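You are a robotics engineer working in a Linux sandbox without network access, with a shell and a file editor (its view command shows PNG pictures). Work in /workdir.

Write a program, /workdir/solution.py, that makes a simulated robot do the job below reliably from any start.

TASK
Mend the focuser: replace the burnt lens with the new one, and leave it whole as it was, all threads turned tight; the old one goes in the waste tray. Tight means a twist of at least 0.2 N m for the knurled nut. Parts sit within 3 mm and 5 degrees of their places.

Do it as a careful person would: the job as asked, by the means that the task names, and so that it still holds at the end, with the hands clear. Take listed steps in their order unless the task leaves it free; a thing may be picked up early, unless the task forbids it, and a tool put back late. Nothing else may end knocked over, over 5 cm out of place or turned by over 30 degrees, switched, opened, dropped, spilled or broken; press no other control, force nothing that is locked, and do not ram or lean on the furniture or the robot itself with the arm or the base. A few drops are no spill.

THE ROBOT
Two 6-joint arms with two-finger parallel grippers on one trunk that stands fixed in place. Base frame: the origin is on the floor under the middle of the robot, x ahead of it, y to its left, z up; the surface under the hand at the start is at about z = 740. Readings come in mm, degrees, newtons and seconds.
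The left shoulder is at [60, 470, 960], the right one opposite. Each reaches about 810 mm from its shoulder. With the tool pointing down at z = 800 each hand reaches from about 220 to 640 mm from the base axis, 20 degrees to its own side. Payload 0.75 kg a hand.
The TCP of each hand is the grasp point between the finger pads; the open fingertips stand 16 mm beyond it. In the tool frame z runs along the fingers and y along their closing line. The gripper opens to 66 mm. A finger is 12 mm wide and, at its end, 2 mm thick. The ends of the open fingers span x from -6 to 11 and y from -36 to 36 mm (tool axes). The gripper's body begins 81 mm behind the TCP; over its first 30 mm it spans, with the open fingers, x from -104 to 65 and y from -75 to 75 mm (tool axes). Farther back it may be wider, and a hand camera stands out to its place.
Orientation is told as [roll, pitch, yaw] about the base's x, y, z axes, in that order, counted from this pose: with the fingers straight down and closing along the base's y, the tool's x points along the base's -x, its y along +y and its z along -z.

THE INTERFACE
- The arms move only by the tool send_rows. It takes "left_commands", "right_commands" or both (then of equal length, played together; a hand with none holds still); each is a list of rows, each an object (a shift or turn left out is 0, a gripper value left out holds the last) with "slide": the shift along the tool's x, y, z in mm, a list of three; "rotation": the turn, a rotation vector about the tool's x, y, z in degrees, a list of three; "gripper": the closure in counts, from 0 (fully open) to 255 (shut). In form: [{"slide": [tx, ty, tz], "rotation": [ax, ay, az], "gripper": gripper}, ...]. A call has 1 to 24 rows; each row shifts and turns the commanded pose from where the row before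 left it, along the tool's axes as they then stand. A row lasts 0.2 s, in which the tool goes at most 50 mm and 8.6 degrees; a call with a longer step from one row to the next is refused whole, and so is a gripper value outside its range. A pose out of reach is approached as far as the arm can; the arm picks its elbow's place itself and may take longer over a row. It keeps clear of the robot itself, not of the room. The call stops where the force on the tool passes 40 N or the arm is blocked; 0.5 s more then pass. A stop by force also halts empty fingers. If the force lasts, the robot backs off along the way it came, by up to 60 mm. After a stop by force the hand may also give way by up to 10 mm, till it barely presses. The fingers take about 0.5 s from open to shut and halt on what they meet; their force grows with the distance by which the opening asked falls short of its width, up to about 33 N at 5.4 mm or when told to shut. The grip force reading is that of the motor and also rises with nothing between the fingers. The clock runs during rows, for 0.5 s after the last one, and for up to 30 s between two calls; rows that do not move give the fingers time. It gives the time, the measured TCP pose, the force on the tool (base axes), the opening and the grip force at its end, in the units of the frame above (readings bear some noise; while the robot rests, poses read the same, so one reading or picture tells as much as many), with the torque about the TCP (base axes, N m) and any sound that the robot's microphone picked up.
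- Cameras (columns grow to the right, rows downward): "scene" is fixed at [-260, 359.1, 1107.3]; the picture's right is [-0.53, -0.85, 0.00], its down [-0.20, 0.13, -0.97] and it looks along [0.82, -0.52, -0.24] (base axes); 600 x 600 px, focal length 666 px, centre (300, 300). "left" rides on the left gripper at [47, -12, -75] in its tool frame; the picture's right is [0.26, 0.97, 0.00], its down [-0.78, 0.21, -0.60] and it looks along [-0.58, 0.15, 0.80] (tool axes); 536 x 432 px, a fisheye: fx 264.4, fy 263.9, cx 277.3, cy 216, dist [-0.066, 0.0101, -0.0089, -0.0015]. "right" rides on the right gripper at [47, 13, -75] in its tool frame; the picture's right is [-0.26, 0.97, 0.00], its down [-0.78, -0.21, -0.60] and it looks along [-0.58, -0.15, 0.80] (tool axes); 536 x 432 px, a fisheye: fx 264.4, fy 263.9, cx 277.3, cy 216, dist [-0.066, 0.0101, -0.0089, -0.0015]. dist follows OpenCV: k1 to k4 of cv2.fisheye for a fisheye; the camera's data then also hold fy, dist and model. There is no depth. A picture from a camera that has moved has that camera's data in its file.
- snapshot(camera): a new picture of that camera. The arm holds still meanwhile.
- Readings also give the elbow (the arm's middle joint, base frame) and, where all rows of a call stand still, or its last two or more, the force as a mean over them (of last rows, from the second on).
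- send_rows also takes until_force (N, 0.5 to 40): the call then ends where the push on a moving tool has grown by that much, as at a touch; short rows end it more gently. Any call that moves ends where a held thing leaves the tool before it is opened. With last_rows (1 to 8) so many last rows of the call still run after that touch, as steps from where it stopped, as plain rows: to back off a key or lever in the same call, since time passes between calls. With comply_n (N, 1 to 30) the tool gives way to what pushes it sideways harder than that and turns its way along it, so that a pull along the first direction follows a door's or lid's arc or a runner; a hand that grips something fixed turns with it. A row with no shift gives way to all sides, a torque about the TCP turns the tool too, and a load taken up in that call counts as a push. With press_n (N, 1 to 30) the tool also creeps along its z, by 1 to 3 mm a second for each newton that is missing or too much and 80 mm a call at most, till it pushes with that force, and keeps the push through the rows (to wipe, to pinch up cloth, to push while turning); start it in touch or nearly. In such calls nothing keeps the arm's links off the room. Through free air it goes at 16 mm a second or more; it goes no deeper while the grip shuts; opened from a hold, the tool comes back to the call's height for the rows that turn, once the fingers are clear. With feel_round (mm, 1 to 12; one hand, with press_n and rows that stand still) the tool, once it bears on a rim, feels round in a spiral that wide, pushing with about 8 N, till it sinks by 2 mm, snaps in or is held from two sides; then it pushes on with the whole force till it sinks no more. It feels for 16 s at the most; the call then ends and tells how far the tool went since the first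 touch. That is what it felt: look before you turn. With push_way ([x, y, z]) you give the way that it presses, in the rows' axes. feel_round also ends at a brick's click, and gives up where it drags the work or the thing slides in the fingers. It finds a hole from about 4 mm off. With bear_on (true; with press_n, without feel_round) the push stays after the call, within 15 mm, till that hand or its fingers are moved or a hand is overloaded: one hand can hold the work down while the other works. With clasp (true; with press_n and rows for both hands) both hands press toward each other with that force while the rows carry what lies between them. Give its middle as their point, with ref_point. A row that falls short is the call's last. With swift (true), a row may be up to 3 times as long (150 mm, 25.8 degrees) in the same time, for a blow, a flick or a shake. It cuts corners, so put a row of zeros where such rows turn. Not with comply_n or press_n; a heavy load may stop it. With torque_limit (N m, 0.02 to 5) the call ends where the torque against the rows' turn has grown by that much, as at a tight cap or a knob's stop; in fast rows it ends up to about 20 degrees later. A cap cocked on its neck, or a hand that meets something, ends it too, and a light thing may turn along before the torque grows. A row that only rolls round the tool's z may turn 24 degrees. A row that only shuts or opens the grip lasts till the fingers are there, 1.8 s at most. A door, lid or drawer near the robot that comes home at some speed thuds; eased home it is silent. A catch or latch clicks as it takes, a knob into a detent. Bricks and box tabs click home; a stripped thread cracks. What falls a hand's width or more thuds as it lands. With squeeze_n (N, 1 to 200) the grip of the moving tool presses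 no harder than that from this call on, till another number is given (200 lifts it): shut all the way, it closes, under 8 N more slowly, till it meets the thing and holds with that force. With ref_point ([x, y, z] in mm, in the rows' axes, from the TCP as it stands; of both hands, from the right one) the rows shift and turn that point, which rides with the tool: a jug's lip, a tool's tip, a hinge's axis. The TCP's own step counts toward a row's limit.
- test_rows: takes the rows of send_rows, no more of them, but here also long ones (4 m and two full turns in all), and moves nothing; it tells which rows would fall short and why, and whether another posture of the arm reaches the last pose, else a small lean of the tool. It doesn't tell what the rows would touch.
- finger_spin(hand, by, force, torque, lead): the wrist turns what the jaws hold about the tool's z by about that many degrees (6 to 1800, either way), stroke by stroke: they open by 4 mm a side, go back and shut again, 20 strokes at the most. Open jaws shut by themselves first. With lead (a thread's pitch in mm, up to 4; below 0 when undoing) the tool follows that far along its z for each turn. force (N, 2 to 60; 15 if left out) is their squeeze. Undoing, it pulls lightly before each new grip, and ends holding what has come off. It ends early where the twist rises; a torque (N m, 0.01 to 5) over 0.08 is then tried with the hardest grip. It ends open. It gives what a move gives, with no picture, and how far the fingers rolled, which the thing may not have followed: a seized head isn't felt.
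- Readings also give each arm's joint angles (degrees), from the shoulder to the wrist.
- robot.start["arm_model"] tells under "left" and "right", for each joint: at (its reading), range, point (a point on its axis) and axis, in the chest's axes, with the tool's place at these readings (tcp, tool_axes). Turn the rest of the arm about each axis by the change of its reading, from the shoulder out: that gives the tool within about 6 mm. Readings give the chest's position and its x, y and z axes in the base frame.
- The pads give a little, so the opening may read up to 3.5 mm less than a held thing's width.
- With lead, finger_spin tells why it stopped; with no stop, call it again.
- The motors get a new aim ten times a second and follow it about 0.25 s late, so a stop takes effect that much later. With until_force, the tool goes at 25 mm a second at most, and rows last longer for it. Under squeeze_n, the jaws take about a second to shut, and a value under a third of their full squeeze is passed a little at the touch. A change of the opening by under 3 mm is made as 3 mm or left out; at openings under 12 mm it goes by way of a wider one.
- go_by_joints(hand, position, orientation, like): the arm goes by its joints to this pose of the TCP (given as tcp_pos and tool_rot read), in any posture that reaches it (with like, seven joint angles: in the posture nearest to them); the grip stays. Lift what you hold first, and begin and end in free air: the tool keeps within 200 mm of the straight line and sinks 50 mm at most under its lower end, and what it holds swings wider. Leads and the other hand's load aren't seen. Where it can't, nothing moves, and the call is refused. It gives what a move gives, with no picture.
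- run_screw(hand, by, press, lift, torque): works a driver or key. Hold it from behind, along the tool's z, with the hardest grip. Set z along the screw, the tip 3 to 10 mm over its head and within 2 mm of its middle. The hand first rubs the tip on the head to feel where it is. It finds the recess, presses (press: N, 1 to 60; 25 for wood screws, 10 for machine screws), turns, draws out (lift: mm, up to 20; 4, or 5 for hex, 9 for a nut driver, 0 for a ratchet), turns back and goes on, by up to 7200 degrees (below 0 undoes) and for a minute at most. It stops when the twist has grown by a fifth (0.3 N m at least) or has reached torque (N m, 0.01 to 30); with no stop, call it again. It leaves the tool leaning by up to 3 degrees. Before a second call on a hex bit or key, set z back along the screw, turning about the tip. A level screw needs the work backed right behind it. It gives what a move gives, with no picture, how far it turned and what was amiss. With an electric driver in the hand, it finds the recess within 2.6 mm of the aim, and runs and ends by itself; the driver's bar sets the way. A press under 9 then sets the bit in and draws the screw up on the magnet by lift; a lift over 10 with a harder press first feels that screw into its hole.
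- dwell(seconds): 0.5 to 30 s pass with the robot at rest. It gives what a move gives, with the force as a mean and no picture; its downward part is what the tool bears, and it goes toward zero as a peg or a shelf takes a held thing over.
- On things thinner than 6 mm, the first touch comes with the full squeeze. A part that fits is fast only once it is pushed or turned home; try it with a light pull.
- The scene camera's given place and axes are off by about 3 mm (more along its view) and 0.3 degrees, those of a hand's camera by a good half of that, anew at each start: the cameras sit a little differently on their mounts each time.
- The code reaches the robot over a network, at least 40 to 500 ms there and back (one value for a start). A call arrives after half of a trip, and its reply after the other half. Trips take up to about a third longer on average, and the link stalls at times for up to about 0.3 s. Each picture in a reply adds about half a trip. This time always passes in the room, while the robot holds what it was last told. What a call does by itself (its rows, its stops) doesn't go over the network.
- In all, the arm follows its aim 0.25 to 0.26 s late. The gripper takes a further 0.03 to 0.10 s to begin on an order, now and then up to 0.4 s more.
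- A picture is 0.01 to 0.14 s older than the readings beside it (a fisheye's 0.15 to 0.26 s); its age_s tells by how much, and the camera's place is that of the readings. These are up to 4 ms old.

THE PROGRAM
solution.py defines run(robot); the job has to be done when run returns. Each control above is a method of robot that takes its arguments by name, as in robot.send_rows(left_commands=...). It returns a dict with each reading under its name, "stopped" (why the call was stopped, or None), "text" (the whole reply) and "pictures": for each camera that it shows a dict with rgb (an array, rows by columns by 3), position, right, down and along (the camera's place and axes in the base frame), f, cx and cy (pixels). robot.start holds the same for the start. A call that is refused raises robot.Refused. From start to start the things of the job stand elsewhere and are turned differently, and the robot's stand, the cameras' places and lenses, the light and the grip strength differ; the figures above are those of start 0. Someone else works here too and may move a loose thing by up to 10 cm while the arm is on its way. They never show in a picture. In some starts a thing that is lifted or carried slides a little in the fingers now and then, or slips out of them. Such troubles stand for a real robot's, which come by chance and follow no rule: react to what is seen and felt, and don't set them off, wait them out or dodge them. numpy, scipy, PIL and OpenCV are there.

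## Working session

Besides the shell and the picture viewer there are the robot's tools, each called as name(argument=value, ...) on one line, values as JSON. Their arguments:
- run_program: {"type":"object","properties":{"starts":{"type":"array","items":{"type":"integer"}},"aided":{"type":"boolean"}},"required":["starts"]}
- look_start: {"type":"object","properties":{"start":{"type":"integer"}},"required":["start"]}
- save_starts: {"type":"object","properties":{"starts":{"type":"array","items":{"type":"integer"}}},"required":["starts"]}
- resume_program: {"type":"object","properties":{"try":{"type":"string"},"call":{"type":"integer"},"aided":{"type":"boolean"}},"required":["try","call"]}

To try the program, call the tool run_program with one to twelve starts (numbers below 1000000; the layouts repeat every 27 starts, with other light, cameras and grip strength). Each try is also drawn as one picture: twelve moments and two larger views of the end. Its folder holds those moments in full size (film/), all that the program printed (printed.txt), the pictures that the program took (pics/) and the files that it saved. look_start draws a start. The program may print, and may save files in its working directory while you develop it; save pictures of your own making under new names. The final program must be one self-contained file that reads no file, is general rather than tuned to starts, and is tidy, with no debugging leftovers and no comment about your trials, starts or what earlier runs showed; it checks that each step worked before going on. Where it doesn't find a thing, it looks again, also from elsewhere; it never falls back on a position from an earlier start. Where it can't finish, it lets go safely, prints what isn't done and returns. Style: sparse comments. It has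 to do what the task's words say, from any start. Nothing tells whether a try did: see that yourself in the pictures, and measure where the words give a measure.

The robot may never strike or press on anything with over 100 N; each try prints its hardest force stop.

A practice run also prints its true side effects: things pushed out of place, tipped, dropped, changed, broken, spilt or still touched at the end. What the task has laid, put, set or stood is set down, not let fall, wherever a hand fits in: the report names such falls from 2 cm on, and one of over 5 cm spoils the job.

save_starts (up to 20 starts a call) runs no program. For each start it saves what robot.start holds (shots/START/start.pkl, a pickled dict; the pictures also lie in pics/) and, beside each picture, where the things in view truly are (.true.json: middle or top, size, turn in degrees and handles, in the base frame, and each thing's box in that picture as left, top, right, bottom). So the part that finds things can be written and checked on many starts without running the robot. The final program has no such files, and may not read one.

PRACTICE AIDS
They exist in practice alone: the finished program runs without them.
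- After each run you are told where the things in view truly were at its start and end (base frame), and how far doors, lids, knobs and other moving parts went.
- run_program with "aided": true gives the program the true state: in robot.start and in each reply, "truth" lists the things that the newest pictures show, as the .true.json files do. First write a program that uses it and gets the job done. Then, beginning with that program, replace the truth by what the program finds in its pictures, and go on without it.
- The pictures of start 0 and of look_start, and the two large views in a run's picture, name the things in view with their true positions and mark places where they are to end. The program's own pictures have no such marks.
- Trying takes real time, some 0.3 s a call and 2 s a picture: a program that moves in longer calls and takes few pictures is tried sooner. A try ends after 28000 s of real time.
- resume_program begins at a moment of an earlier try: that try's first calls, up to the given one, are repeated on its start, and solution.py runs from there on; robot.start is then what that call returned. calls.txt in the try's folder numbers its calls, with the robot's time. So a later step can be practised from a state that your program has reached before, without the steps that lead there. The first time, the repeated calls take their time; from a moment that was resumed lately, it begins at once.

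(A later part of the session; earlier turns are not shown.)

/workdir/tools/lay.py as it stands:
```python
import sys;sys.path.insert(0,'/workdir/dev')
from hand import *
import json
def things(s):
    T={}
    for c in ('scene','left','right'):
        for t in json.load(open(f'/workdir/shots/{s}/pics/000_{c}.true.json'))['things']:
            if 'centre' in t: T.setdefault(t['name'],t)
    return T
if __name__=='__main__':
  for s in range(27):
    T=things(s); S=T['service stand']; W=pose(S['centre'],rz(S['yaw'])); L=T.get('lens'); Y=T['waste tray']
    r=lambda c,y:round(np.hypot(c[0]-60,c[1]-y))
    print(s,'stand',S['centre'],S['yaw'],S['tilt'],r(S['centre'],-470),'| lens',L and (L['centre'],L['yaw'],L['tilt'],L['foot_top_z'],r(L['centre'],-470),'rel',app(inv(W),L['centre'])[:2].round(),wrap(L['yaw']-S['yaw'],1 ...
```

```bash
cd /workdir; cat dev/hand.py dev/dbg.py dev/kin.py
```

```text
from models import *
from dbg import *  #dbg
TOP=740.
TIP=15.85
JOLT=2.5
DOWN=np.diag([-1.,1,-1])
JOINTS=[0,1,3,4,5,6]
# How far each joint trails its aim when it turns down or up its range, in degrees.
TRAIL=np.array([[-.12,-1.8,-.3,-.15,-.3,-.25],[.18,.4,.55,.15,.1,.25]])
def from_rpy(rpy): return Rotation.from_euler('xyz',rpy,degrees=True).as_matrix()@DOWN
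def heading(v): return np.degrees(np.arctan2(v[1],v[0]))
def yaw_of(R): return heading(R[:,0])
def tool_yaw(T): return heading(T[:,1])-90
def wrap(a,period=360): return (a+period/2)%period-period/2
def angle(R): return np.degrees(np.linalg.norm(logm(R)))
def tool_at(p,yaw): return pose(p,rz(yaw)@DOWN)
def raised(T,z): return pose([0,0,z])@T
def level(T): return pose(T[:3,3],expm(np.cross(T[:3,2],[0,0,1]))@T[:3,:3])
def jaw(w): return dict(gripper=float(np.clip(255*(1-w/66),0,255)))
class Trouble(Exception): pass
class Dropped(Trouble): pass
class Hopeless(Trouble): pass

class Hand:
    def __init__(s,robot,side):
        s.robot,s.side=robot,side
        m=robot.start['arm_model'][side]; chest=np.array(robot.start['chest position'])
        s.at=np.array(m['at'])[JOINTS]; s.pts=np.array(m['point'])[JOINTS]+[0,0,chest[2]]; s.axes=unit(np.array(m['axis'])[JOINTS])
        s.home=pose(np.array(m['tcp'])+[0,0,chest[2]],ortho(np.array(m['tool_axes']).T))
        s.limits=np.array(m['range'],float)[JOINTS].T+[[4,4,18,4,4,4],[-4,-1.5,-10,-4,-4,-4]]
        s.shoulder=s.pts[1]; s.spin=np.sign(s.axes[5]@s.home[:3,2])
        s.dp,s.dR=np.zeros(3),np.eye(3); s.trail=TRAIL.copy(); s.mount=mount(side)
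        s.read(robot.start); s.command=s.raw; s.lag=np.zeros(6); s.holds=s.held=None; s.aligned=False
    def fk(s,q,jac=False):
        T=np.eye(4);P,A=[],[]
        for pt,ax,R in zip(s.pts,s.axes,expm(s.axes*np.radians(q-s.at)[:,None])):
            P.append(app(T,pt));A.append(T[:3,:3]@ax);T=T@pose(pt-R@pt,R)
        T=T@s.home
        if not jac: return T
        return T,np.radians(np.vstack([np.cross(A,T[:3,3]-np.array(P)).T,np.array(A).T]))
    def ik(s,T,q):
        q=np.array(q,float)
        for _ in range(40):
            F,J=s.fk(q,True)
            dq=np.linalg.lstsq(J,np.r_[T[:3,3]-F[:3,3],logm(T[:3,:3]@F[:3,:3].T)],rcond=None)[0]
            q+=dq*min(1,15/max(np.abs(dq).max(),1e-9))
            if np.abs(dq).max()<1e-3: return q
    def posture(s,T,spare=0):
        """The joint angles for a pose, or None where it is out of reach."""
        T=s.untrue(T); wrist=app(T,[0,0,-200])-s.shoulder
        if np.linalg.norm(wrist)>610: return None
        q=np.array([0,35,60,0,85,0.]); q[0]=wrap(heading(wrist)-heading(s.fk(q)[:3,3]-s.shoulder))*np.sign(s.axes[0,2])
        D=s.fk(q)[:3,:3].T@T[:3,:3]; q[5]=s.spin*np.degrees(np.arctan2(D[1,0]-D[0,1],D[0,0]+D[1,1]))
        q=s.ik(T,q); m=spare*np.array([1,.3,1,1,1,1])
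        if q is not None and (q>s.limits[0]+m).all() and (q<s.limits[1]-m).all() and q[4]>20: return q
    def read(s,d):
        s.raw=pose(d[s.side+'_tcp_pos'],from_rpy(d[s.side+'_tool_rot']))
        q=np.array(d[s.side+'_joint angles'])[JOINTS]; fine=s.ik(s.raw,q)
        s.q=fine if fine is not None and np.abs(fine-q).max()<3 else q
        s.width=d[s.side+'_width']; s.force=np.array(d[s.side+'_wrist_force']); s.torque=np.array(d[s.side+'_wrist_torque'])
        LAST['read']=d  #dbg
        return d
    def true(s,T): return pose(T[:3,3]+s.dp,s.dR@T[:3,:3])
    def untrue(s,T): return pose(T[:3,3]-s.dp,s.dR.T@T[:3,:3])
    @property
    def pose(s): return s.true(s.raw)
    def send(s,rows,**kw):
        d=s.read(s.robot.send_rows(**{s.side+'_commands':rows},**kw))
        log_rows(s,d,rows,kw)  #dbg
        for row in rows: s.command=s.command@pose(row.get('slide',[0,0,0]),expm(np.radians(row.get('rotation',[0,0,0]))))
        if d['stopped']: s.command=s.raw
        aim=s.ik(s.command,s.q)
        if aim is not None: s.lag=aim-s.q
        if s.holds and s.width<8: raise Dropped('the %s slipped out of the fingers'%s.holds)
        return d
    def play(s,aims,still=1,**kw):
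        """Sends joint aims as rows."""
        prev=s.command; rows=[]
        for a in aims:
            T=s.fk(a); D=inv(prev)@T; prev=T
            k=int(max(1,np.ceil(np.linalg.norm(D[:3,3])/45),np.ceil(angle(D[:3,:3])/8)))
            rv=logm(D[:3,:3])/k
            for i in range(k): rows.append(dict(slide=(expm(rv*i).T@D[:3,3]/k).tolist(),rotation=np.degrees(rv).tolist()))
        rows+=[{}]*still
        for i in range(0,len(rows),24):
            d=s.send(rows[i:i+24],**kw)
            if d['stopped']: break
        return d
    def learn(s,way):
        """Notes how far the joints trailed in a free move; way is -1, 0 or 1 for each."""
        lo,hi=s.trail; off=np.where(way>0,s.lag-hi,np.where(way<0,s.lag-lo,0))*.6
        off=np.clip(off,s.lag-hi,s.lag-lo); new=s.trail+off
        other=int(off[1]<0 if way[1]==0 else way[1]<0)
        new[other,1]=s.trail[other,1]
        new[other,1]=new[1-other,1]+(2*other-1)*np.clip(new[1,1]-new[0,1],1.2,2.8)
        s.trail=new
    def ease(s,lag,dq,soft=.15):
        lo,hi=s.trail
        return np.clip(lag+dq*(hi-lo)/soft,lo,hi)
    def path(s,T,step=25,turn=0):
        A=s.raw; B=s.untrue(T); rv=logm(rz(-turn)@B[:3,:3]@A[:3,:3].T)
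        n=int(max(1,np.ceil(np.linalg.norm(B[:3,3]-A[:3,3])/step),np.ceil(max(np.degrees(np.linalg.norm(rv)),abs(turn))/7)))
        qs=[s.q]
        for u in np.arange(1,n+1)/n:
            q=s.ik(pose(A[:3,3]+(B[:3,3]-A[:3,3])*u,rz(turn*u)@expm(rv*u)@A[:3,:3]),qs[-1])
            if q is None or (q<np.minimum(s.limits[0],qs[-1])).any() or (q>np.maximum(s.limits[1],qs[-1])).any(): return None
            qs.append(q)
        return qs
    def swing(s,T):
        """A path by the joints that hardly sinks below its ends, for where the straight one is out of reach."""
        q=s.posture(T)
        if q is None: return None
        qs=list(np.linspace(s.q,q,int(np.abs(q-s.q).max()/4)+2)); z=[s.fk(q)[2,3] for q in qs]
        return qs if min(z)>min(z[0],z[-1])-20 else None
    def move(s,T,step=25,free=True,**kw):
        t=wrap(yaw_of(T[:3,:3]@s.pose[:3,:3].T))
        qs=s.path(T,step,t) or s.path(T,step,t-360*np.sign(t))
        if qs is None and min(T[2,3],s.pose[2,3])>TOP+150: qs=s.swing(T)
        if qs is None: raise Trouble('a place is out of reach')
        lag=s.lag; aims=[]
        for a,b in zip(qs,qs[1:]):
            lag=s.ease(lag,b-a); aims.append(b+lag)
        d=s.play(aims,**kw); last=qs[-1]-qs[max(0,len(qs)-3)]
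        if free and not d['stopped']: s.learn(np.sign(last)*(np.abs(last)>.4))
        return d
    def error(s,T):
        return T[:3,3]-s.pose[:3,3],np.degrees(logm(T[:3,:3]@s.pose[:3,:3].T))
    def settle(s,T,side=.5,up=2,turn=.6,tries=6):
        """Creeps up to a pose, sparing the heavy joints a reversal where it can."""
        for i in range(tries+1):
            dp,dr=s.error(T)
            if np.hypot(*dp[:2])<side and abs(dp[2])<up and np.abs(dr).max()<turn: return True
            if i==tries: return False
            W=np.r_[1/side,1/side,1/up,np.full(3,np.degrees(1)/turn)]
            e=np.r_[dp,s.dR.T@np.radians(dr)]*W; J=s.fk(s.q,True)[1]*W[:,None]
            cost=np.array([2,2,2,1,1,1.])
            dq=np.linalg.solve(J.T@J+np.diag(cost**2),J.T@e)
            for j in (1,2):
                if dq[j]*(s.lag-s.trail.mean(0))[j]<0 and abs(dq[j])<.15: cost[j]=100
            dq=np.linalg.solve(J.T@J+np.diag(cost**2),J.T@e)
            if s.play([s.q+dq+s.lag+(s.ease(s.lag,dq,.1)-s.lag)*.8])['stopped']: return False
            s.learn(np.zeros(6))
    def lower(s,T,step=3.,short=2.5,steer=.5):
        """Feels down the vertical through T. Tells whether it met something above T."""
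        def joints(z,q):
            q=s.ik(s.untrue(raised(T,z)),q)
            if q is None: raise Trouble('a place is out of reach')
            return q
        z=s.pose[2,3]-T[2,3]; q=joints(z,s.q); lag=s.lag; trim=np.zeros(6); idle=2.
        while z>.01:
            z=max(z-step,0); goal=joints(z,q); lag=s.ease(lag,goal-q,.1); q=goal; before=s.pose[2,3]
            d=s.play([q+lag+trim]); dp,dr=s.error(raised(T,z)); J=s.fk(q,True)[1]
            note('    lower',round(z,1),dp,dr,s.force)  #dbg
            if d['stopped'] or -dp[2]>short+np.clip(idle+2.5-s.force[2],0,2)*3: return True
            if before-s.pose[2,3]>.7*step: idle=min(s.force[2],idle+1)
            if dp[2]>0: z-=dp[2]; trim+=np.linalg.solve(J,[0,0,dp[2],0,0,0]); q=joints(z,q)
            trim+=steer*np.linalg.solve(J,np.r_[dp[:2],0,np.radians(dr)])
        return False
    def haul(s,T,step=8.,lead=50.,near=4.,lift=5.):
        """Drags what the hand holds over the table to T, bearing some of its weight. Tells whether it got there."""
        carrot=s.pose; q=s.q; lag=np.clip(s.lag,*s.trail); lag[1]=s.trail[0,1]; stops=0
        for i in range(90):
            left=(T[:3,3]-s.pose[:3,3])*[1,1,0]; far=np.linalg.norm(left)
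            if far<near: return True
            if np.linalg.norm(carrot[:2,3]-s.pose[:2,3])>lead or s.width<42: break
            share=min(1,(step if np.linalg.norm(s.force)<26 else 3)/far); rise=np.clip((s.force[2]+lift)*.15,-1,2.5) if i else 0
            carrot=pose(carrot[:3,3]+left*share+[0,0,rise],expm(logm(T[:3,:3]@carrot[:3,:3].T)*share)@carrot[:3,:3])
            goal=s.ik(s.untrue(carrot),q)
            if goal is None or (goal<s.limits[0]-2).any() or (goal>s.limits[1]+2).any(): break
            eased=s.ease(lag,goal-q); eased[1]=lag[1]; lag=eased; q=goal
            stopped=s.play([q+lag],still=0)['stopped']
            note('    haul',s.pose[:3,3],s.force,s.width)  #dbg
            if stopped:
                stops+=1; carrot=raised(s.pose,2); q=s.q
                if stops>2: break
        return False
    def bide(s,seconds):
        """Holds still until the time is up or what the hand grips gives a jolt."""
        for _ in range(seconds//30):
            before=s.pose; s.read(s.robot.dwell(seconds=30))
            d=LAST['d']=LAST['read']; note('dwelt',rel(),s.pose[:3,3]-before[:3,3],np.degrees(logm(s.pose[:3,:3]@before[:3,:3].T)),s.force,s.width,[e for e in extra(d) if 'heard' in e])  #dbg
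            if np.linalg.norm(s.pose[:3,3]-before[:3,3])>JOLT: return
    def relax(s):
        """Takes the push off without lifting."""
        mid,half=s.trail.mean(0),(s.trail[1]-s.trail[0])/4
        s.play([s.q+np.clip(s.lag,mid-half,mid+half)],still=0)
    def rock(s,sway):
        """Bears down lightly and sways from side to side, to ease a part over a ledge."""
        s.relax(); down=np.linalg.solve(s.fk(s.q,True)[1],[0,0,-1,0,0,0])
        s.play([s.q+s.ease(s.lag,down*2,.1)+down*1.5],still=0)
        steps=np.diff([(0,0,0),(1,0,0),(-1,0,0),(0,0,0),(0,1,0),(0,-1,0),(0,0,0),(0,0,1),(0,0,-1),(.7,.7,0),(-.7,-.7,0),(0,0,0)],axis=0)*sway/2
        s.send([dict(slide=[x,y,0],rotation=[0,0,turn/2.5]) for x,y,turn in steps.tolist() for _ in (0,1)]+[{}])
    def roll_angle(s): return s.q[5]*s.spin
    def roll(s,to,first=(),last=(),rate=23.5,**kw):
        deg=to-s.roll_angle(); n=int(max(1,np.ceil(abs(deg)/rate)))
        return s.send(list(first)+[dict(rotation=[0,0,deg/n])]*n+list(last),**kw)
    def grip(s,width,**kw):
        if width: s.holds=None
        s.send([jaw(width)],**kw); return s.width
    def look(s,tag=''):
        pic=s.robot.snapshot(camera=s.side)['pictures'][s.side]; v=View(pic)
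        v.hand,v.raw=s,s.raw; v.T=s.pose@s.mount; v.blind=[(fingers(s.width),inv(s.mount))]
        log_look(s,v,pic,tag)  #dbg
        return v
import pickle,numpy as np,os,time
np.set_printoptions(precision=2,suppress=True,linewidth=200)
LOG=[]; LAST={}
def extra(d):
    return [l for l in d['text'].split('\n') if not l.startswith(('left_','right_','chest','clock','stops so')) and 'allow' not in l]
def log_rows(h,d,rows,kw):
    LOG.append(('rows',h.side,{k:v for k,v in d.items() if k!='pictures'},kw,rows)); LAST['d']=d
    if extra(d): note('   !',[e[:110] for e in extra(d)])
def log_look(h,v,pic,tag):
    v.n=len([l for l in LOG if l[0]=='look']); v.tag=tag
    LOG.append(('look',h.side,tag,pic,dict(raw=h.raw,dp=h.dp,dR=h.dR,mount=h.mount,width=h.width,n=v.n,truth=LAST.get('d',{}).get('truth'))))
def log_fit(v,name,W,score,e):
    LOG.append(('fit',getattr(v,'n',-1),name,W,score,e))
def ncalls(): return LAST.get('base',0)+len([l for l in LOG if l[0] in('rows','look','call')])
def truth(name): return [(t['centre'],t['yaw'],t['tilt']) for t in LAST.get('d',{}).get('truth',[]) if name in t['name'] and 'centre' in t]
def save(job,name):
    hs=[job.right,job.left]; r=job.robot; job.robot=None
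    for h in hs: h.robot=None
    pickle.dump((job,ncalls()),open('ck_'+name+'.pkl','wb')); print('SAVED',name,'call',ncalls(),'clock',LAST.get('d',{}).get('clock'))
    job.robot=r
    for h in hs: h.robot=r
def load(run,name,robot):
    job,LAST['base']=pickle.load(open('/workdir/runs/%s/ck_%s.pkl'%(run,name),'rb'))
    job.robot=job.right.robot=job.left.robot=robot
    return job
def dump(): pickle.dump(LOG,open('log.pkl','wb'))
VERBOSE=True
NOTES=open('notes.txt','w') if os.path.basename(os.getcwd())!='workdir' else None
def note(*a,quiet=False):
    a=('%d/%d'%(ncalls(),len([l for l in LOG if l[0]=='look'])),)+a
    if NOTES: print(*a,file=NOTES,flush=True)
    else: print(*a)

def I(v): return np.round(v).astype(int)
def rel():
    T={t['name']:t for t in LAST.get('d',{}).get('truth',[]) if 'centre' in t}
    if 'service stand' not in T or 'lens' not in T: return ''
    S,L=T['service stand'],T['lens']; a=np.radians(S['yaw']); c=np.array(S['centre'])
    if 'nozzle plate' in T: c=c-(np.array(T['nozzle plate']['centre'])-c)*57/46.5
    d=(np.array(L['centre'])-c)[:2]@np.array([[np.cos(a),-np.sin(a)],[np.sin(a),np.cos(a)]])
    return '[S %d,%d y%d t%d L %d,%d z%d y%d t%d]'%(*c[:2],S['yaw'],S['tilt'],*d.round(),L['centre'][2]-748,(L['yaw']-S['yaw']+90)%180-90,L['tilt'])
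import numpy as np
from scipy.spatial.transform import Rotation as Rot
R0=np.diag([-1.,1,-1])
def rot(rpy): return Rot.from_euler('xyz',rpy,degrees=True).as_matrix()@R0
def expm(v): return Rot.from_rotvec(v).as_matrix()
def logm(R): return Rot.from_matrix(R).as_rotvec()
J6=[0,1,3,4,5,6]
class Kin:
    def __init__(s,start,side):
        m=start['arm_model'][side]
        s.at=np.array(m['at'])[J6]; s.pt=np.array(m['point'])[J6]+[0,0,960]; s.ax=np.array(m['axis'])[J6]
        s.ax/=np.linalg.norm(s.ax,axis=1)[:,None]
        s.tcp=np.array(m['tcp'])+[0,0,960]; u,_,v=np.linalg.svd(np.array(m['tool_axes']).T); s.R=u@v
    def fk(s,q,jac=False):
        R=np.eye(3);t=np.zeros(3);P=[];A=[]
        for i in range(6):
            P.append(R@s.pt[i]+t);A.append(R@s.ax[i])
            Ri=expm(s.ax[i]*np.radians(q[i]-s.at[i]))
            t=t+R@(s.pt[i]-Ri@s.pt[i]);R=R@Ri
        p=R@s.tcp+t;R=R@s.R
        if not jac: return p,R
        A=np.array(A);J=np.vstack([np.cross(A,p-np.array(P)).T,A.T])*np.pi/180
        return p,R,J
    def ik(s,p,R,q):
        q=np.array(q,float)
        for _ in range(30):
            pp,RR,J=s.fk(q,True)
            e=np.r_[p-pp,logm(R@RR.T)]
            dq=np.linalg.solve(J,e); q+=dq*min(1,20/max(abs(dq).max(),1e-9))
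            if abs(dq).max()<1e-4: break
        return q
```

```bash
cd /workdir; cat dev/models.py dev/seek.py; cat tmp/common.py; python3 tools/lay.py
```

```text
from vis import *
MR=ortho(np.array([[-.256,-.7757,-.5769],[.9667,-.2055,-.1526],[0,-.5968,.8024]]))
def mount(s):
    if s=='right': return pose([47.2,12.6,-76],MR)
    return pose([47.2,-12.6,-76],np.diag([1,-1,1])@MR@np.diag([-1,1,1]))
DARK=(50,50,50)
def fingers(w):
    out=[]
    for sg in (-1,1):
        f=lambda q:np.array([[x,sg*(w/2+y)] for x,y in q])
        tip=ring(f([(7.75,0),(-1.76,0),(-1.76,3),(7.75,3)]),15.85)
        mid=ring(f([(15.34,3.5),(-14.5,3.5),(-14.5,17.4),(15.34,17.4)]),-20)
        out.append(Solid(mid,tip,DARK,DARK))
        out.append(Solid(ring(f([(28,7.5),(-33,7.5),(-33,30),(28,30)]),-72),mid,DARK,DARK))
        out.append(prism(f([(28,6),(10,6),(10,28),(28,28)]),-72,-33,DARK,DARK))
    return out
def finger_edges(w):
    A0,A,B,C,D=np.array([[7.75,0,15.85],[7.75,3,15.85],[-1.76,0,15.85],[-21.63,5.46,-40],[15.34,17.37,-20]])
    P,T=[],[]
    for sg in (-1,1):
        for a,b,us in ((A0,B,np.linspace(.2,.8,8)),(B,C,np.linspace(.04,.9,20)),(D,A,np.linspace(.35,.94,14))):
            P.append((a+(b-a)*us[:,None]+[0,w/2,0])*[1,sg,1]); T.append(np.tile((b-a)*[sg,1,sg],(len(us),1)))
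    return np.vstack(P),unit(np.vstack(T))
def fit_mount(view,side,w,M):
    P,T=finger_edges(w); M0=mount(side)
    for reach in (14,8,4,3):
        uv=view.project(app(inv(M),P)); n=unit(view.project(app(inv(M),P+.1*T))-uv)[:,::-1]*[-1,1]
        off,q=find_edges(view,dict(uv=uv,n=n,a=np.full((len(P),3),40.),b=np.full((len(P),3),170.)),reach)
        target=(uv*n).sum(1)+off
        res=lambda d:(view.project(app(inv(M),P-d))*n).sum(1)-target
        for it in range(4):
            r=res(np.zeros(3)); J=np.array([(res(d*.01)-r)/.01 for d in np.eye(3)]).T
            wt=q/(1+(r/(reach/(2+2*it)))**2)**2
            M=pose(-np.linalg.solve((J.T*wt)@J+np.eye(3)*.05,(J.T*wt)@r+.05*(M[:3,3]-M0[:3,3])))@M
    return M,float(np.mean((q>0)&(np.abs(res(np.zeros(3)))<.6)))

COL=dict(base=((100,103,115),(70,73,85)),ped=((200,200,205),(150,150,155)),blue=((70,120,210),(90,115,180)),green=((40,150,90),(40,95,65)),burnt=((65,65,78),(40,40,48)),lens=((65,65,78),(40,40,48)),red=((200,50,45),(125,40,40)),white=((238,236,238),(165,167,175)),gold=((235,195,105),(190,160,85)),copper=((220,130,80),(220,135,90)),tray=((225,125,55),(200,100,40)),steel=((235,235,235),(200,200,200)))
def disc(r,x,y,z,col,n=12,**kw): return prism(circle(r,x,y,n),z-.05,z+.02,col,col,rims=(0,1),upright=False,**kw)
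OUT=outline(13,20,24.1)
def nut_model(x=0,z=0,hole=True):
    S=[prism(circle(12.3,x),z+5,z+14,*COL['gold'],rims=(1,1))]
    if hole: S.append(disc(3.9,x,0,z+14,(90,75,50)))
    return S
GLASS=dict(green=(70,70,20),burnt=(125,85,45),lens=(215,175,60),red=(170,200,215))
def plate_model(kind,z=0,weight=1,details=True):
    th=18 if kind=='green' else 12
    S=[prism(OUT,z,z+th,*COL[kind],weight=weight)]
    if not details: return S
    if kind=='lens': S+=[disc(4.4,x,0,z+th+4,(15,15,18),weight=weight) for x in (-46,46)]
    if kind=='white': S.append(Solid(ring(circle(11.3),z+12),ring(circle(3.4),z+31),*COL['copper'],weight=weight*.5))
    else: S.append(disc(15.6,0,0,z+th+4,GLASS[kind],24,weight=weight*.3))
    return S
SEAT=dict(blue=18,green=34,burnt=56,lens=56,red=72,white=88)
POST=113.5
def stand_model(stack,nuts):
    S=[prism(box(85,60),0,13,*COL['base'],step=5,weight=.15)]
    for x in (-1,1):
        for y in (-1,1): S.append(prism(circle(3.8,x*72.1,y*47.1,12),13,14.3,*COL['steel'],upright=False,weight=3))
    for kind in stack: S+=plate_model(kind,SEAT[kind],kind==stack[-1],kind==stack[-1])
    for x in (-1,1):
        if x in nuts: S+=nut_model(46*x,100+nuts[x],False)
        else: S.append(prism(circle(3.9,46*x,0,12),SEAT[stack[-1]]+12,POST,*COL['steel'],weight=0))
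    return S

def hull_points(side,w):
    P=[(x,sg*(w/2+y),z) for z,xs,ys in ((15.8,(-2,8),(0,3)),(0,(-8,11),(1,9)),(-20,(-15,16),(3,18)),(-40,(-27,0,28),(5,25)),(-68,(-20,20),(7,27))) for x in xs for y in ys for sg in (-1,1)]
    P+=[(x,y,-68) for x in (-19,0,19) for y in np.linspace(-76,76,11)]
    P+=[(x,y*(1 if side=='right' else -1),z) for x,z in ((35,-76),(52,-64),(66,-74)) for y in (2,23)]
    P+=[(x,y,z) for x,z in ((-35,-82),(-65,-108),(-97,-96),(-106,-116)) for y in (-23,0,23)]
    return np.array(P,float)
def block(T,hx,hy,r,top): return inv(T),np.array([hx,hy]),r,top
def clearance(P,blocks):
    least=np.inf
    for C,half,r,top in blocks:
        Q=app(C,P); d=np.abs(Q[:,:2])-half
        side=np.linalg.norm(np.maximum(d,0),axis=1)+np.minimum(d.max(1),0)-r
        least=min(least,np.maximum(side,Q[:,2]-top).min())
    return least
def stack_blocks(W): return [block(W,46,0,13,114),block(W,18,0,25,104),block(W,0,0,11,119)]
def part_blocks(name,W):
    if 'nut' in name: return [block(W,0,0,13,14)]
    return [block(W,46,0,13,16),block(W,18,0,25,16),block(W,0,0,11,31 if name=='white' else 16)]
def part_model(name): return nut_model() if 'nut' in name else plate_model(name)
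def tray_model(): return [prism(box(95,60),0,30,*COL['tray'],step=5)]
def tray_blocks(W): return [block(W@pose([x,y,0]),hx,hy,3,30) for x,y,hx,hy in ((92,0,0,57),(-92,0,0,57),(0,57,92,0),(0,-57,92,0))]
from hand import *
from itertools import product
OPPONENT=np.array([[.33,1.,.5],[.33,-1,.5],[.33,0,-1]])
CELL=5.
CELLS=np.stack(np.meshgrid(np.arange(150,820,CELL),np.arange(-680,560,CELL),indexing='ij'),-1)

def locate(v,solids,W,sig,span=0,others=(),top=1,hidden=(),name=''):
    """Fits a thing in a view, beginning at the pose W. Gives its pose and the share of its edges found."""
    C=inv(v.T); T0=C@W; others=[(S,C@P) for S,P in others]; blind=v.blind+[(S,C@P) for S,P in hidden]
    starts=shift_search(v,solids,T0,others,blind,span,top) if span else [T0]
    if span: starts=[pose(T[:3,3],T0[:3,:3]) if sig[3]<.03 else T for T in starts]
    T,score,e=max((fit(v,solids,T,others,blind,(T0,sig),(10,6,4,3,2.5) if span>15 else (6,4,3,2.5)) for T in starts),key=lambda r:r[1])
    log_fit(v,name,v.T@T,score,e); W1=v.T@T; note('    see',name,round(score,2),W1[:3,3],round(yaw_of(W1),1),'tilt',np.degrees(W1[:2,2]),'moved',W1[:3,3]-W[:3,3])  #dbg
    return v.T@T,score

class Sight:
    """A view in opponent colours, balanced on the table, with what hides the table left out."""
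    def __init__(s,v,hidden=()):
        s.v=v; s.C=inv(v.T)
        uv=np.stack(np.meshgrid(np.arange(1.5,v.w,4),np.arange(1.5,v.h,4)),-1)
        d=v.rays(uv.reshape(-1,2)); size=uv.shape[:2]
        hit=cast(v.blind+[(S,s.C@P) for S,P in hidden],d)[2]>=0
        clear=cv2.erode((v.inside(uv,0)&~hit.reshape(size)).astype(np.uint8),np.ones((3,3)))
        d=d@v.T[:3,:3].T; P=v.T[:3,3]+d*((TOP-v.T[2,3])/np.minimum(d[:,2],-.01))[:,None]
        colours=v.sample(uv).reshape(-1,3)
        table=(clear.ravel()>0)&(P[:,0]>230)&(P[:,0]<650)&(np.abs(P[:,1])<450)&(np.ptp(colours,axis=1)<.25*colours.max(1))
        s.gain=TABLE/np.median(colours[table],axis=0) if table.sum()>100 else np.ones(3)
        img=(cv2.GaussianBlur(v.img,(0,0),1.2)*s.gain)@OPPONENT
        s.img=np.dstack([img,cv2.resize(clear,(v.w,v.h),interpolation=cv2.INTER_NEAREST)]).astype(np.float32)
    def at(s,P):
        uv=s.v.project(app(s.C,P)); I=s.v.sample(uv,s.img); I[...,3]*=s.v.inside(uv)
        return I
    def bare(s,P):
        """Which of the points are in sight, and which of those look like the table."""
        I=s.at(P); off=I[...,:3]-TABLE@OPPONENT; seen=I[...,3]>.9
        return seen,seen&(np.hypot(off[...,1],off[...,2])<11)&(off[...,0]>-62)&(off[...,0]<36)
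    def pattern(s,solids,W,n=26):
        """Points on a thing and on the table round it, with the colours they should have."""
        P=app(W,np.vstack([so.P for so in solids])); eye=s.v.T[:3,3]; mid=(P.min(0)+P.max(0))/2
        ahead=unit(mid-eye); a=unit(np.cross(ahead,W[:3,0]+.01)); b=np.cross(ahead,a)
        Q=(P-eye)@np.array([a,b]).T/((P-eye)@ahead)[:,None]; pad=.14*np.ptp(Q,axis=0).max()
        g=np.meshgrid(*np.linspace(Q.min(0)-pad,Q.max(0)+pad,n).T)
        d=unit(ahead+g[0][...,None]*a+g[1][...,None]*b).reshape(-1,3)
        depth,col,who=cast([(solids,pose(-eye)@W)],d)
        keep=cv2.dilate((who>=0).reshape(n,n).astype(np.uint8),np.ones((5,5))).ravel()>0
        depth=np.where(who<0,(TOP-eye[2])/np.minimum(d[:,2],-.05),depth)
        return (eye+d*depth[:,None])[keep],(col@OPPONENT)[keep]
    def likeness(s,solids,W,shifts=np.zeros((1,3))):
        """Correlation of a thing's colours with the picture, and the share of it in sight."""
        P,col=s.pattern(solids,W); I=s.at(P+shifts[:,None]); w=I[...,3:]; n=w.sum(1,keepdims=True)+1e-6
        a=I[...,:3]-(I[...,:3]*w).sum(1,keepdims=True)/n; b=col-(col*w).sum(1,keepdims=True)/n
        aa,ab,bb=[(w*x*y).sum((1,2)) for x,y in ((a,a),(a,b),(b,b))]
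        return ab/np.sqrt((np.maximum(aa,.25*bb)+1)*(bb+1)),n.ravel()/len(P)
    def search(s,solids,places,turns=range(0,180,15),lie=np.eye(4),core=None,least=.55,count=3):
        """The likeliest poses of a thing that lies on the table at one of the places."""
        places=ring(places,TOP); found=[]
        if core is not None:
            seen,bare=s.bare((places+[0,0,core])[:,None]); places=places[(seen&~bare).ravel()]
        tiles=np.floor(places[:,:2]/90)@[1,100]
        for tile in np.unique(tiles):
            P=places[tiles==tile]; mid=P.mean(0)
            for turn in turns:
                like,share=s.likeness(solids,pose(mid,rz(turn))@lie,P-mid); like=like*np.minimum(share/least,1); i=like.argmax()
                found.append((like[i],pose(P[i],rz(turn))@lie))
        best=[]
        for like,W in sorted(found,key=lambda f:-f[0]):
            if len(best)<count and all(gap(W,B)>25 or abs(wrap(yaw_of(W)-yaw_of(B),180))>25 for _,B in best): best.append((like,W))
        return best
def gap(A,B): return np.linalg.norm(A[:2,3]-B[:2,3])
def area(x0,x1,y0,y1,step=6): return np.array(list(product(np.arange(x0,x1,step),np.arange(y0,y1,step))),float)
from job import *
def tr(name): return [t for t in LAST['d']['truth'] if t['name']==name and 'centre' in t]
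def rel():
    S,L=tr('service stand'),tr('lens')
    if not S or not L: return 'S %s L %s'%(S and S[0]['centre'],L and L[0]['centre'])
    S,L=S[0],L[0]; W=pose(S['centre'],rz(S['yaw']))
    return 'S %d,%d y%d z%d t%d L %s y%d top%d t%d'%(*S['centre'][:2],S['yaw'],S['centre'][2]-797,S['tilt'],app(inv(W),L['centre'])[:2].round().astype(int),wrap(L['yaw']-S['yaw'],180),L['foot_top_z'][1]-740,L['tilt'])
def I(v): return np.round(v).astype(int)
def begin(robot):
    j=Job(robot); h=j.right
    T={t['name']:t for t in robot.start['truth'] if 'centre' in t}
    P=lambda n:pose(T[n]['centre'][:2]+[740],rz(T[n]['yaw']))
    j.stand=P('service stand'); j.tray=P('waste tray'); c=np.array(T['service stand']['centre'])
    j.park(j.left); j.calibrate()
    j.off=(app(j.stand,[0,0,57])-c)*[1,1,0]
    print('begin',rel())
    return j,h
def lens_truth(j):
    L=tr('lens')[0]; c=np.array(tr('service stand')[0]['centre']); u=rz(L['yaw'])[:,0]; u=u*np.sign(u@(np.array(L['centre'])-c))
    return pose(np.array(L['centre'])+j.off-[0,0,8],expm(np.cross([0,0,1],unit((c-L['centre'])*[1,1,0]))*np.radians(L['tilt']))@rz(heading(u)))
ARM=np.array([(x,y,z) for x in (-35,35) for y in (-35,35) for z in (-110,-150,-190)],float)
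def apart(a,A,wa,b,B,wb):
    P,Q=app(A,np.vstack([hull_points(a.side,wa),ARM])),app(B,np.vstack([hull_points(b.side,wb),ARM]))
    return np.linalg.norm(P[:,None]-Q,axis=2).min()
def left_grip(j,W):
    h=j.left; opts=[]
    for lean,tip,c in product(range(-50,51,10),range(-20,21,10),(1,-1)):
        g=pinch([4*np.sign(lean)*c,0,SEAT['white']+3+abs(lean)/20],90-90*c,lean,tip); G=W@g
        q=h.posture(G)
        if q is None or h.posture(raised(G,45)) is None: continue
        opts.append((abs(lean)+abs(tip)*2.5+abs(q[5])*.1,(lean,tip,c),g))
    return min(opts,key=lambda o:o[0]) if opts else None
def left_hold(j):
    _,o,g=left_grip(j,j.stand); j.hold_stand(j.left,g); print('left',o,j.left.width,rel())
def shift(j,goal):
    h=j.right; j.hold_stand(h,j.holds_for(h,goal)[1]); held=inv(h.pose)@j.stand
    ok=h.haul(goal@inv(on_table(j.stand))@h.pose); h.relax(); h.relax(); j.stand=h.pose@held; h.grip(66); h.move(raised(h.pose,50),step=10,still=2)
    j.see_stand(h.look(),20,(10,10,2,.02,.02,.1)); print('haul',ok,rel())
GOALS={0:(310,-210,-70),21:(385,-185,-70),5:(470,-70,-65),17:(420,-130,-45),15:(330,-210,-75),1:(310,-215,-60),3:(440,-100,-25)}
START={(530,-252):0,(525,-254):1,(493,-136):3,(545,-122):5,(465,-44):9,(496,-287):15,(427,-105):16,(517,-183):17,(535,-231):21,(408,-119):25}
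def layout(robot):
    c=[t for t in robot.start['truth'] if t['name']=='service stand'][0]['centre']
    return START[min(START,key=lambda k:np.hypot(k[0]-c[0],k[1]-c[1]))]
def see_lens(j,h,W,sig=8):
    hid=[([prism(box(87,62),0,18,DARK,DARK)],j.stand)]
    return locate(h.look(),plate_model('lens'),W,[sig,sig,3,.1,.1,.1],sig*2,name='lens',hidden=hid)[0]
def go(j,h,T,high=TOP+170):
    here=h.pose
    if here[2,3]<high-5: h.move(j.within(h,raised(here,high-here[2,3])),still=0)
    h.move(j.within(h,raised(T,max(0,high-T[2,3]))),step=40,still=0); h.move(T,still=2)
def tab_grip(j,h,W,x=38):
    def grasp(W,c,lean,tip):
        p=app(W,[x,0,2]); p[2]=max(p[2]-2,TOP+1.5)
        return pinch(p,yaw_of(W)+90-90*c,lean*c,tip)
    def cost(o):
        G=grasp(W,*o); room=clearance(app(G,hull_points('right',48)),stack_blocks(j.stand)); q=h.posture(G,3)
        if q is None or h.posture(raised(G,45)) is None: return 1e3,0,0
        far=apart(h,G,48,j.left,j.left.pose,48)
        return abs(o[1])*.3+abs(o[2])+max(0,30-room)*2+max(0,70-far)*2+abs(q[5])*.05,room,far
    o=min(product((1,-1),range(-40,41,10),(0,-8,8)),key=cost); print('grasp',o,I(cost(o)))
    h.grip(48); go(j,h,raised(grasp(W,*o),45)); W=see_lens(j,h,W)
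    h.move(raised(grasp(W,*o),20),step=8,still=2); W=see_lens(j,h,W,4)
    G=grasp(W,*o); h.settle(raised(G,18),1,4,1); m=h.lower(G); print('met',m,h.error(G)[0],'grip',h.grip(0),rel())
    return W
def setup(robot):
    j,h=begin(robot); n=layout(robot)
    if n in GOALS: shift(j,pose([*GOALS[n][:2],TOP],rz(GOALS[n][2])))
    left_hold(j)
    return j,h,j.left
def stand_truth():
    S=tr('service stand')[0]; c=np.array(S['centre']); pts=[(57,c)]
    for name,z in (('collimator',26),('spacer block',45),('burnt lens',64),('cover glass',80),('nozzle plate',103.5)):
        pts+=[(z,np.array(t['centre'])) for t in tr(name)]
    N=[np.array(t['centre']) for t in tr('knurled nut')]
    if len(N)==2: pts+=[(107,(N[0]+N[1])/2)]*2
    A=np.array([[1,z] for z,_ in pts]); o,zax=np.linalg.lstsq(A,np.array([p for _,p in pts]),rcond=None)[0]
    zax[2]=np.sqrt(1-zax[0]**2-zax[1]**2); o[2]=c[2]-57*zax[2]
    return pose(o,expm(np.cross([0,0,1],zax))@rz(S['yaw']))
def rel():
    if not tr('service stand') or not tr('lens'): return '?'
    S=stand_truth(); L=tr('lens')[0]; p=app(inv(S),L['centre'])-[0,0,8]; t=-np.degrees(S[2,:2])
    return 'S%d,%d y%d z%d t%s L%s y%d top%d t%d'%(*S[:2,3].round(),yaw_of(S),round(S[2,3]-740),str(I(-t)).replace('  ',' '),str(I(p)).replace('  ',' '),wrap(L['yaw']-yaw_of(S),180),L['foot_top_z'][1]-740,L['tilt'])
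def poke(j,h,p,way=None,width=0,room=10):
    best=None
    for yaw,lean,tip in product(range(0,360,15) if way is None else (way,way+180),(0,-10,10,-20,20,-30,30),(0,-10,10,-20,20)):
        G=pinch(p,yaw,lean,tip); cost=abs(lean)+abs(tip)*1.2
        if best and cost>=best[0]: continue
        if clearance(app(G,hull_points(h.side,width)),stack_blocks(j.stand))<room or apart(h,G,width,j.left,j.left.pose,48)<60: continue
        q=h.posture(G,3)
        if q is None or h.posture(raised(G,40)) is None: continue
        cost+=abs(q[5])*.05
        if not best or cost<best[0]: best=cost,G,(yaw,lean,tip)
    return best
def push(h,F,gain=.35,most=4,**kw):
    """One step toward pushing on the world with F."""
    e=np.array(F,float)+h.force; e=np.where(np.isnan(e),0,e)*gain; e*=min(1,most/max(np.linalg.norm(e),1e-6))
    q=h.ik(pose(e)@h.command,h.q)
    return h.play([q],**kw)
def peak(d): 
    import re
    return 'STOP'+''.join(re.findall(r'limit at (\d+)',d['stopped'])) if d['stopped'] else ''
def boss_grip(j,h,W):
    def grasp(W,t,a,b):
        return pose(app(W,[46,0,12]),rz(yaw_of(W)+90+t)@DOWN@expm(np.radians([a,0,0]))@expm(np.radians([0,b,0])))@pose([-3,0,-TIP])
    def cost(o):
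        G=grasp(W,*o); room=clearance(app(G,hull_points('right',32)),stack_blocks(j.stand))
        out=G[:3,1]*np.sign(G[:3,1]@W[:3,0])
        c=abs(wrap(o[0],180))*.6+abs(o[1])*.8+abs(o[2])*.5+max(0,12-room)*3+(50 if out[2]>-.1 else 0)+max(0,60-apart(h,G,32,j.left,j.left.pose,48))
        if c>80: return 1e3,room
        q=h.posture(G,2); ok=q is not None and h.posture(raised(G,45)) is not None
        return c+(abs(q[5])*.02 if ok else 1e3),room
    o=min(product([a+b for a in (0,180) for b in (-40,-20,0,20,40)],(-16,-8,8,16),(-30,-20,-10,0,10,20,30)),key=cost); print('grasp',o,I(cost(o)))
    G=grasp(W,*o); h.grip(32); go(j,h,raised(G,45)); W=see_lens(j,h,W)
    h.move(raised(grasp(W,*o),14),step=8,still=2); W=see_lens(j,h,W,4)
    G=grasp(W,*o); h.settle(raised(G,10),side=1,up=4,turn=1)
    m=h.lower(raised(G,-14),2,2.5); print('met',m,h.error(G)[0],'grip',h.grip(0),rel())
    return W
def dwell(j,t):
    d=j.robot.dwell(seconds=t); LAST['d']=d; j.right.read(d); j.left.read(d)
def nut_hold(j,h,x):
    N=j.nut_pose(x,0); opts=[]
    for lean,turn in product((0,10,20,30,40),range(-90,91,15)):
        G=pinch(app(N,[0,0,6.5]),j.ahead(h,N)+turn,lean,pad=0)
        if h.posture(G,3) is not None and h.posture(raised(G,50),1) is not None: opts.append((lean+abs(turn)*.1+.2*abs(wrap(tool_yaw(G)-yaw_of(j.stand),180)),lean,turn,G))
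    _,lean,turn,G=min(opts,key=lambda o:o[0]); g=inv(j.stand)@G
    h.grip(40); j.visit_stand(h,pose([0,0,40])@g); h.move(raised(j.stand@g,10),step=12,still=2); j.see_stand(h.look())
    h.move(j.stand@g,step=6); h.settle(j.stand@g,.8,1.5,.8); print('nut',lean,turn,h.grip(0),rel())
def hoist(h,dz,most=31,step=3):
    z0=h.pose[2,3]
    for i in range(40):
        if (h.pose[2,3]-z0-dz)*np.sign(dz)>0 or -h.force[2]*np.sign(dz)>most: break
        d=h.play([h.ik(raised(h.command,step*np.sign(dz)),h.q)])
        if d['stopped']: print(peak(d)); break
    print('hoist',round(h.pose[2,3]-z0,1),I(h.force),h.width,rel())
def lens_side(j):
    return np.sign(app(inv(j.stand),tr('lens')[0]['centre'])[0])
def shove(j,h,x,y,way,F=24,n=36,z=4,far=30):
    """Shut fingers beside the lens at (x,y) of its frame push along `way` (stand frame)."""
    W=lens_truth(j); S=stand_truth(); d=rz(way+yaw_of(S))[:,0]; p=app(W,[x,y,0]); p[2]=TOP+z
    b=poke(j,h,p-d*9,room=8)
    if b is None: print('no pose'); return
    G=b[1]; h.grip(0); go(j,h,raised(G,35)); W2=see_lens(j,h,W); p=app(W2,[x,y,0]); p[2]=TOP+z
    G=pose(p-d*9-app(G,[3,0,TIP]))@G; h.settle(raised(G,22),1,3,1); met=h.lower(G); print('shove',x,y,way,b[2],'met',met,I(h.error(G)[0]),rel())
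    stops=''; side=np.cross([0,0,1],d)
    for i in range(n):
        f=-h.force@d; e=h.error(G)[0]
        step=d*np.clip((F-f)*.35,-4,4)+side*np.clip(.5*(e@side),-2,2)+[0,0,np.clip(.5*e[2],-1.5,1.5)*(h.force[2]<12 or e[2]>0)]
        r=h.play([h.ik(pose(step)@h.command,h.q)]); stops+=peak(r)
        if i%9==8 or -e@d>far+9: print(' ',round(-e@d),round(f),I(h.force),I(j.left.read(LAST['d']) and j.left.force),stops,rel()); stops=''
        if -e@d>far+9: break
    h.relax(); h.move(pose(-d*4+[0,0,45])@h.pose,step=8,free=False); print('after',rel())
def tap(j,h,x=46,y=0,F=8):
    W=lens_truth(j); p=app(W,[x,y,16]); b=poke(j,h,p,room=8)
    if b is None: print('no pose'); return
    G=b[1]; h.grip(0); go(j,h,raised(G,35)); W2=see_lens(j,h,W); p=app(W2,[x,y,16])
    G=pose(p-app(G,[3,0,TIP]))@G; h.settle(raised(G,10),1,3,1); met=h.lower(raised(G,-12),2,2.5); print('tap',b[2],met,I(h.error(G)[0]),I(h.force),peak(LAST['d']),rel())
    h.move(raised(h.pose,45),step=12,free=False); print('after',rel())
def wait(j,h,n,t=30):
    for i in range(n):
        dwell(j,t); print(' ',i,I(h.force),rel())
        L=app(inv(stand_truth()),tr('lens')[0]['centre'])
        if L[2]>13 or L[2]<-1: break
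def bear(j,h,x=46,y=0,F=10,n=50,every=7,z=16):
    W=lens_truth(j); j.stand=stand_truth(); p=app(W,[x,y,z]); b=poke(j,h,p,room=10)
    if b is None: print('no pose'); return
    G=b[1]; h.grip(0); go(j,h,raised(G,35)); W2=see_lens(j,h,W); p=app(W2,[x,y,z])
    G=pose(p-app(G,[3,0,TIP]))@G; h.settle(raised(G,10),1,3,1); met=h.lower(raised(G,-12),2,2.5); print('bear',b[2],met,I(h.error(G)[0]),peak(LAST['d']),rel())
    stops=[]; t0=LAST['d']['clock']; free=False
    for i in range(n):
        e=h.error(G)[0]
        r=h.play([h.ik(pose(np.r_[np.clip(.4*e[:2],-1.5,1.5),np.clip((h.force[2]-F)*.3,-2.5,2.5)])@h.command,h.q)],still=8)
        if r['stopped']: stops.append(peak(r)[4:])
        L=app(inv(stand_truth()),tr('lens')[0]['centre']); free=L[2]>14 or L[2]<-3
        if i%every==every-1 or free or e[2]>12: print(' ',round(r['clock']-t0),I(e),I(h.force),len(stops),max(stops,default=''),rel()); stops=[]
        if free or e[2]>12: break
    h.relax(); h.move(raised(h.pose,45),step=12,free=False); print('after',rel()); return free
def load(h,F):
    """Presses down with F (lifts if negative)."""
    for i in range(10):
        e=F-h.force[2]
        if abs(e)<2.5: break
        r=h.play([h.ik(raised(h.command,-np.clip(e*.3,-3,3)),h.q)],still=2)
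        if r['stopped']: print(peak(r))
def short():
    S=stand_truth(); L=tr('lens')[0]; p=app(inv(S),L['centre'])-[0,0,8]
    return '%d,%d,%d y%d'%(*p.round(),wrap(L['yaw']-yaw_of(S),180)),p[2]>6 or p[2]<-9
def draw_away(j,h,far=55,lift=9):
    S=stand_truth(); d=unit((S[:3,3]-tr('lens')[0]['centre'])*[1,1,0]); L0=np.array(tr('lens')[0]['centre'])
    for k in range(2):
        ok=h.haul(pose(d*far/2)@h.pose,lift=lift); print('draw',ok,I(h.force),h.width,'lens moved',I(tr('lens')[0]['centre']-L0),rel())
    h.relax(); h.relax(); h.grip(66); h.move(raised(h.pose,45),step=10,still=2); print('end',rel())
def hold(j,h):
    j.stand=stand_truth(); j.hold_stand(h,j.holds_for(h,j.stand)[1]); h.relax()
0 stand [530.0, -252.0, 805.0] -89.0 5 518 | lens ([492.0, -330.0, 752.0], -43.0, 10, [740.0, 764.0], 454, 'rel', array([ 77., -39.]), 46.0) | tray [397.0, 6.0] 107.0 583 573
1 stand [525.0, -254.0, 807.0] -55.0 8 513 | lens ([585.0, -302.0, 748.0], -68.0, 0, [740.0, 756.0], 551, 'rel', array([74., 22.]), -13.0) | tray [410.0, -64.0] -178.0 536 638
2 stand [457.0, -66.0, 797.0] -54.0 0 566 | lens ([644.0, -437.0, 748.0], -85.0, 0, [740.0, 756.0], 585, 'rel', array([410., -67.]), -31.0) | tray [560.0, 180.0] -90.0 820 578
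3 stand [493.0, -136.0, 804.0] -16.0 8 547 | lens ([515.0, -236.0, 748.0], -59.0, 0, [740.0, 756.0], 512, 'rel', array([ 49., -90.]), -43.0) | tray [572.0, 118.0] -39.0 780 621
4 stand [468.0, -157.0, 797.0] -120.0 0 514 | lens ([438.0, -326.0, 748.0], -88.0, 0, [740.0, 756.0], 404, 'rel', array([161.,  59.]), 32.0) | tray [510.0, 180.0] -90.0 791 535
5 stand [545.0, -122.0, 801.0] -77.0 3 597 | lens ([519.0, -185.0, 756.0], -114.0, 8, [739.0, 772.0], 540, 'rel', array([ 56., -40.]), -37.0) | tray [560.0, 330.0] -90.0 943 519
6 stand [529.0, -147.0, 797.0] -133.0 0 569 | lens ([514.0, -348.0, 748.0], -88.0, 0, [740.0, 756.0], 470, 'rel', array([157., 126.]), 45.0) | tray [510.0, 180.0] -90.0 791 535
7 stand [484.0, -212.0, 797.0] -39.0 0 496 | lens ([623.0, -283.0, 748.0], -72.0, 0, [740.0, 756.0], 593, 'rel', array([153.,  32.]), -33.0) | tray [510.0, 180.0] -90.0 791 535
8 stand [465.0, 53.0, 797.0] -66.0 0 661 | lens ([649.0, -141.0, 748.0], -68.0, 0, [740.0, 756.0], 675, 'rel', array([252.,  89.]), -2.0) | tray [510.0, 280.0] -90.0 875 488
9 stand [465.0, -44.0, 797.0] -138.0 0 588 | lens ([383.0, -102.0, 751.0], -96.0, 5, [739.0, 763.0], 490, 'rel', array([100., -12.]), 42.0) | tray [501.0, 202.0] -20.0 804 516
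10 stand [486.0, -269.0, 797.0] -153.0 0 471 | lens ([376.0, -443.0, 748.0], 44.0, 0, [740.0, 756.0], 317, 'rel', array([177., 105.]), 17.0) | tray [510.0, 130.0] -90.0 750 564
11 stand [496.0, -114.0, 797.0] -27.0 0 563 | lens ([686.0, -358.0, 748.0], -69.0, 0, [740.0, 756.0], 636, 'rel', array([ 280., -131.]), -42.0) | tray [560.0, 180.0] -90.0 820 578
12 stand [377.0, -162.0, 797.0] -27.0 0 442 | lens ([597.0, -252.0, 748.0], -70.0, 0, [740.0, 756.0], 580, 'rel', array([237.,  20.]), -43.0) | tray [564.0, 84.0] 154.0 749 635
13 stand [505.0, -114.0, 797.0] -111.0 0 570 | lens ([391.0, -155.0, 748.0], -79.0, 0, [740.0, 756.0], 457, 'rel', array([ 79., -92.]), 32.0) | tray [455.0, 162.0] -80.0 745 501
14 stand [490.0, -66.0, 797.0] -96.0 0 590 | lens ([536.0, -308.0, 748.0], -106.0, 0, [740.0, 756.0], 503, 'rel', array([236.,  71.]), -10.0) | tray [610.0, 230.0] -90.0 890 600
15 stand [496.0, -287.0, 797.0] -86.0 0 473 | lens ([566.0, -350.0, 751.0], -75.0, 6, [739.0, 764.0], 520, 'rel', array([68., 65.]), 11.0) | tray [569.0, 13.0] -95.0 702 684
16 stand [427.0, -105.0, 797.0] -12.0 0 518 | lens ([522.0, -95.0, 749.0], -58.0, 3, [739.0, 759.0], 595, 'rel', array([91., 30.]), -46.0) | tray [521.0, 115.0] 125.0 745 582
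17 stand [517.0, -183.0, 797.0] -23.0 0 540 | lens ([607.0, -190.0, 750.0], -68.0, 5, [739.0, 761.0], 614, 'rel', array([86., 29.]), -45.0) | tray [510.0, 180.0] -90.0 791 535
18 stand [413.0, 18.0, 797.0] -45.0 0 602 | lens ([606.0, -375.0, 748.0], -87.0, 0, [740.0, 756.0], 554, 'rel', array([ 414., -141.]), -42.0) | tray [510.0, 280.0] -90.0 875 488
19 stand [461.0, -69.0, 797.0] -69.0 0 567 | lens ([673.0, -340.0, 748.0], -69.0, 0, [740.0, 756.0], 627, 'rel', array([329., 101.]), 0.0) | tray [510.0, 180.0] -90.0 791 535
20 stand [403.0, -197.0, 797.0] -30.0 0 438 | lens ([606.0, -332.0, 748.0], -74.0, 0, [740.0, 756.0], 563, 'rel', array([243., -15.]), -44.0) | tray [510.0, 180.0] -90.0 791 535
21 stand [535.0, -231.0, 800.0] -74.0 3 532 | lens ([495.0, -298.0, 754.0], -104.0, 6, [740.0, 769.0], 468, 'rel', array([ 53., -57.]), -30.0) | tray [505.0, -17.0] 167.0 635 660
22 stand [450.0, -100.0, 797.0] -90.0 0 538 | lens ([512.0, -298.0, 748.0], -62.0, 0, [740.0, 756.0], 484, 'rel', array([198.,  62.]), 28.0) | tray [510.0, 280.0] -90.0 875 488
23 stand [463.0, -232.0, 797.0] -74.0 0 468 | lens ([584.0, -411.0, 748.0], -86.0, 0, [740.0, 756.0], 527, 'rel', array([205.,  67.]), -12.0) | tray [510.0, 180.0] -90.0 791 535
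24 stand [350.0, 11.0, 797.0] -41.0 0 562 | lens ([624.0, -334.0, 748.0], -70.0, 0, [740.0, 756.0], 580, 'rel', array([433., -81.]), -29.0) | tray [510.0, 230.0] -90.0 832 510
25 stand [408.0, -119.0, 799.0] -63.0 3 494 | lens ([470.0, -163.0, 753.0], -74.0, 6, [739.0, 767.0], 512, 'rel', array([67., 35.]), -11.0) | tray [458.0, 160.0] -59.0 745 504
26 stand [373.0, -84.0, 797.0] -15.0 0 497 | lens ([499.0, -144.0, 748.0], -56.0, 0, [740.0, 756.0], 547, 'rel', array([137., -25.]), -41.0) | tray [492.0, 181.0] 40.0 781 520
```

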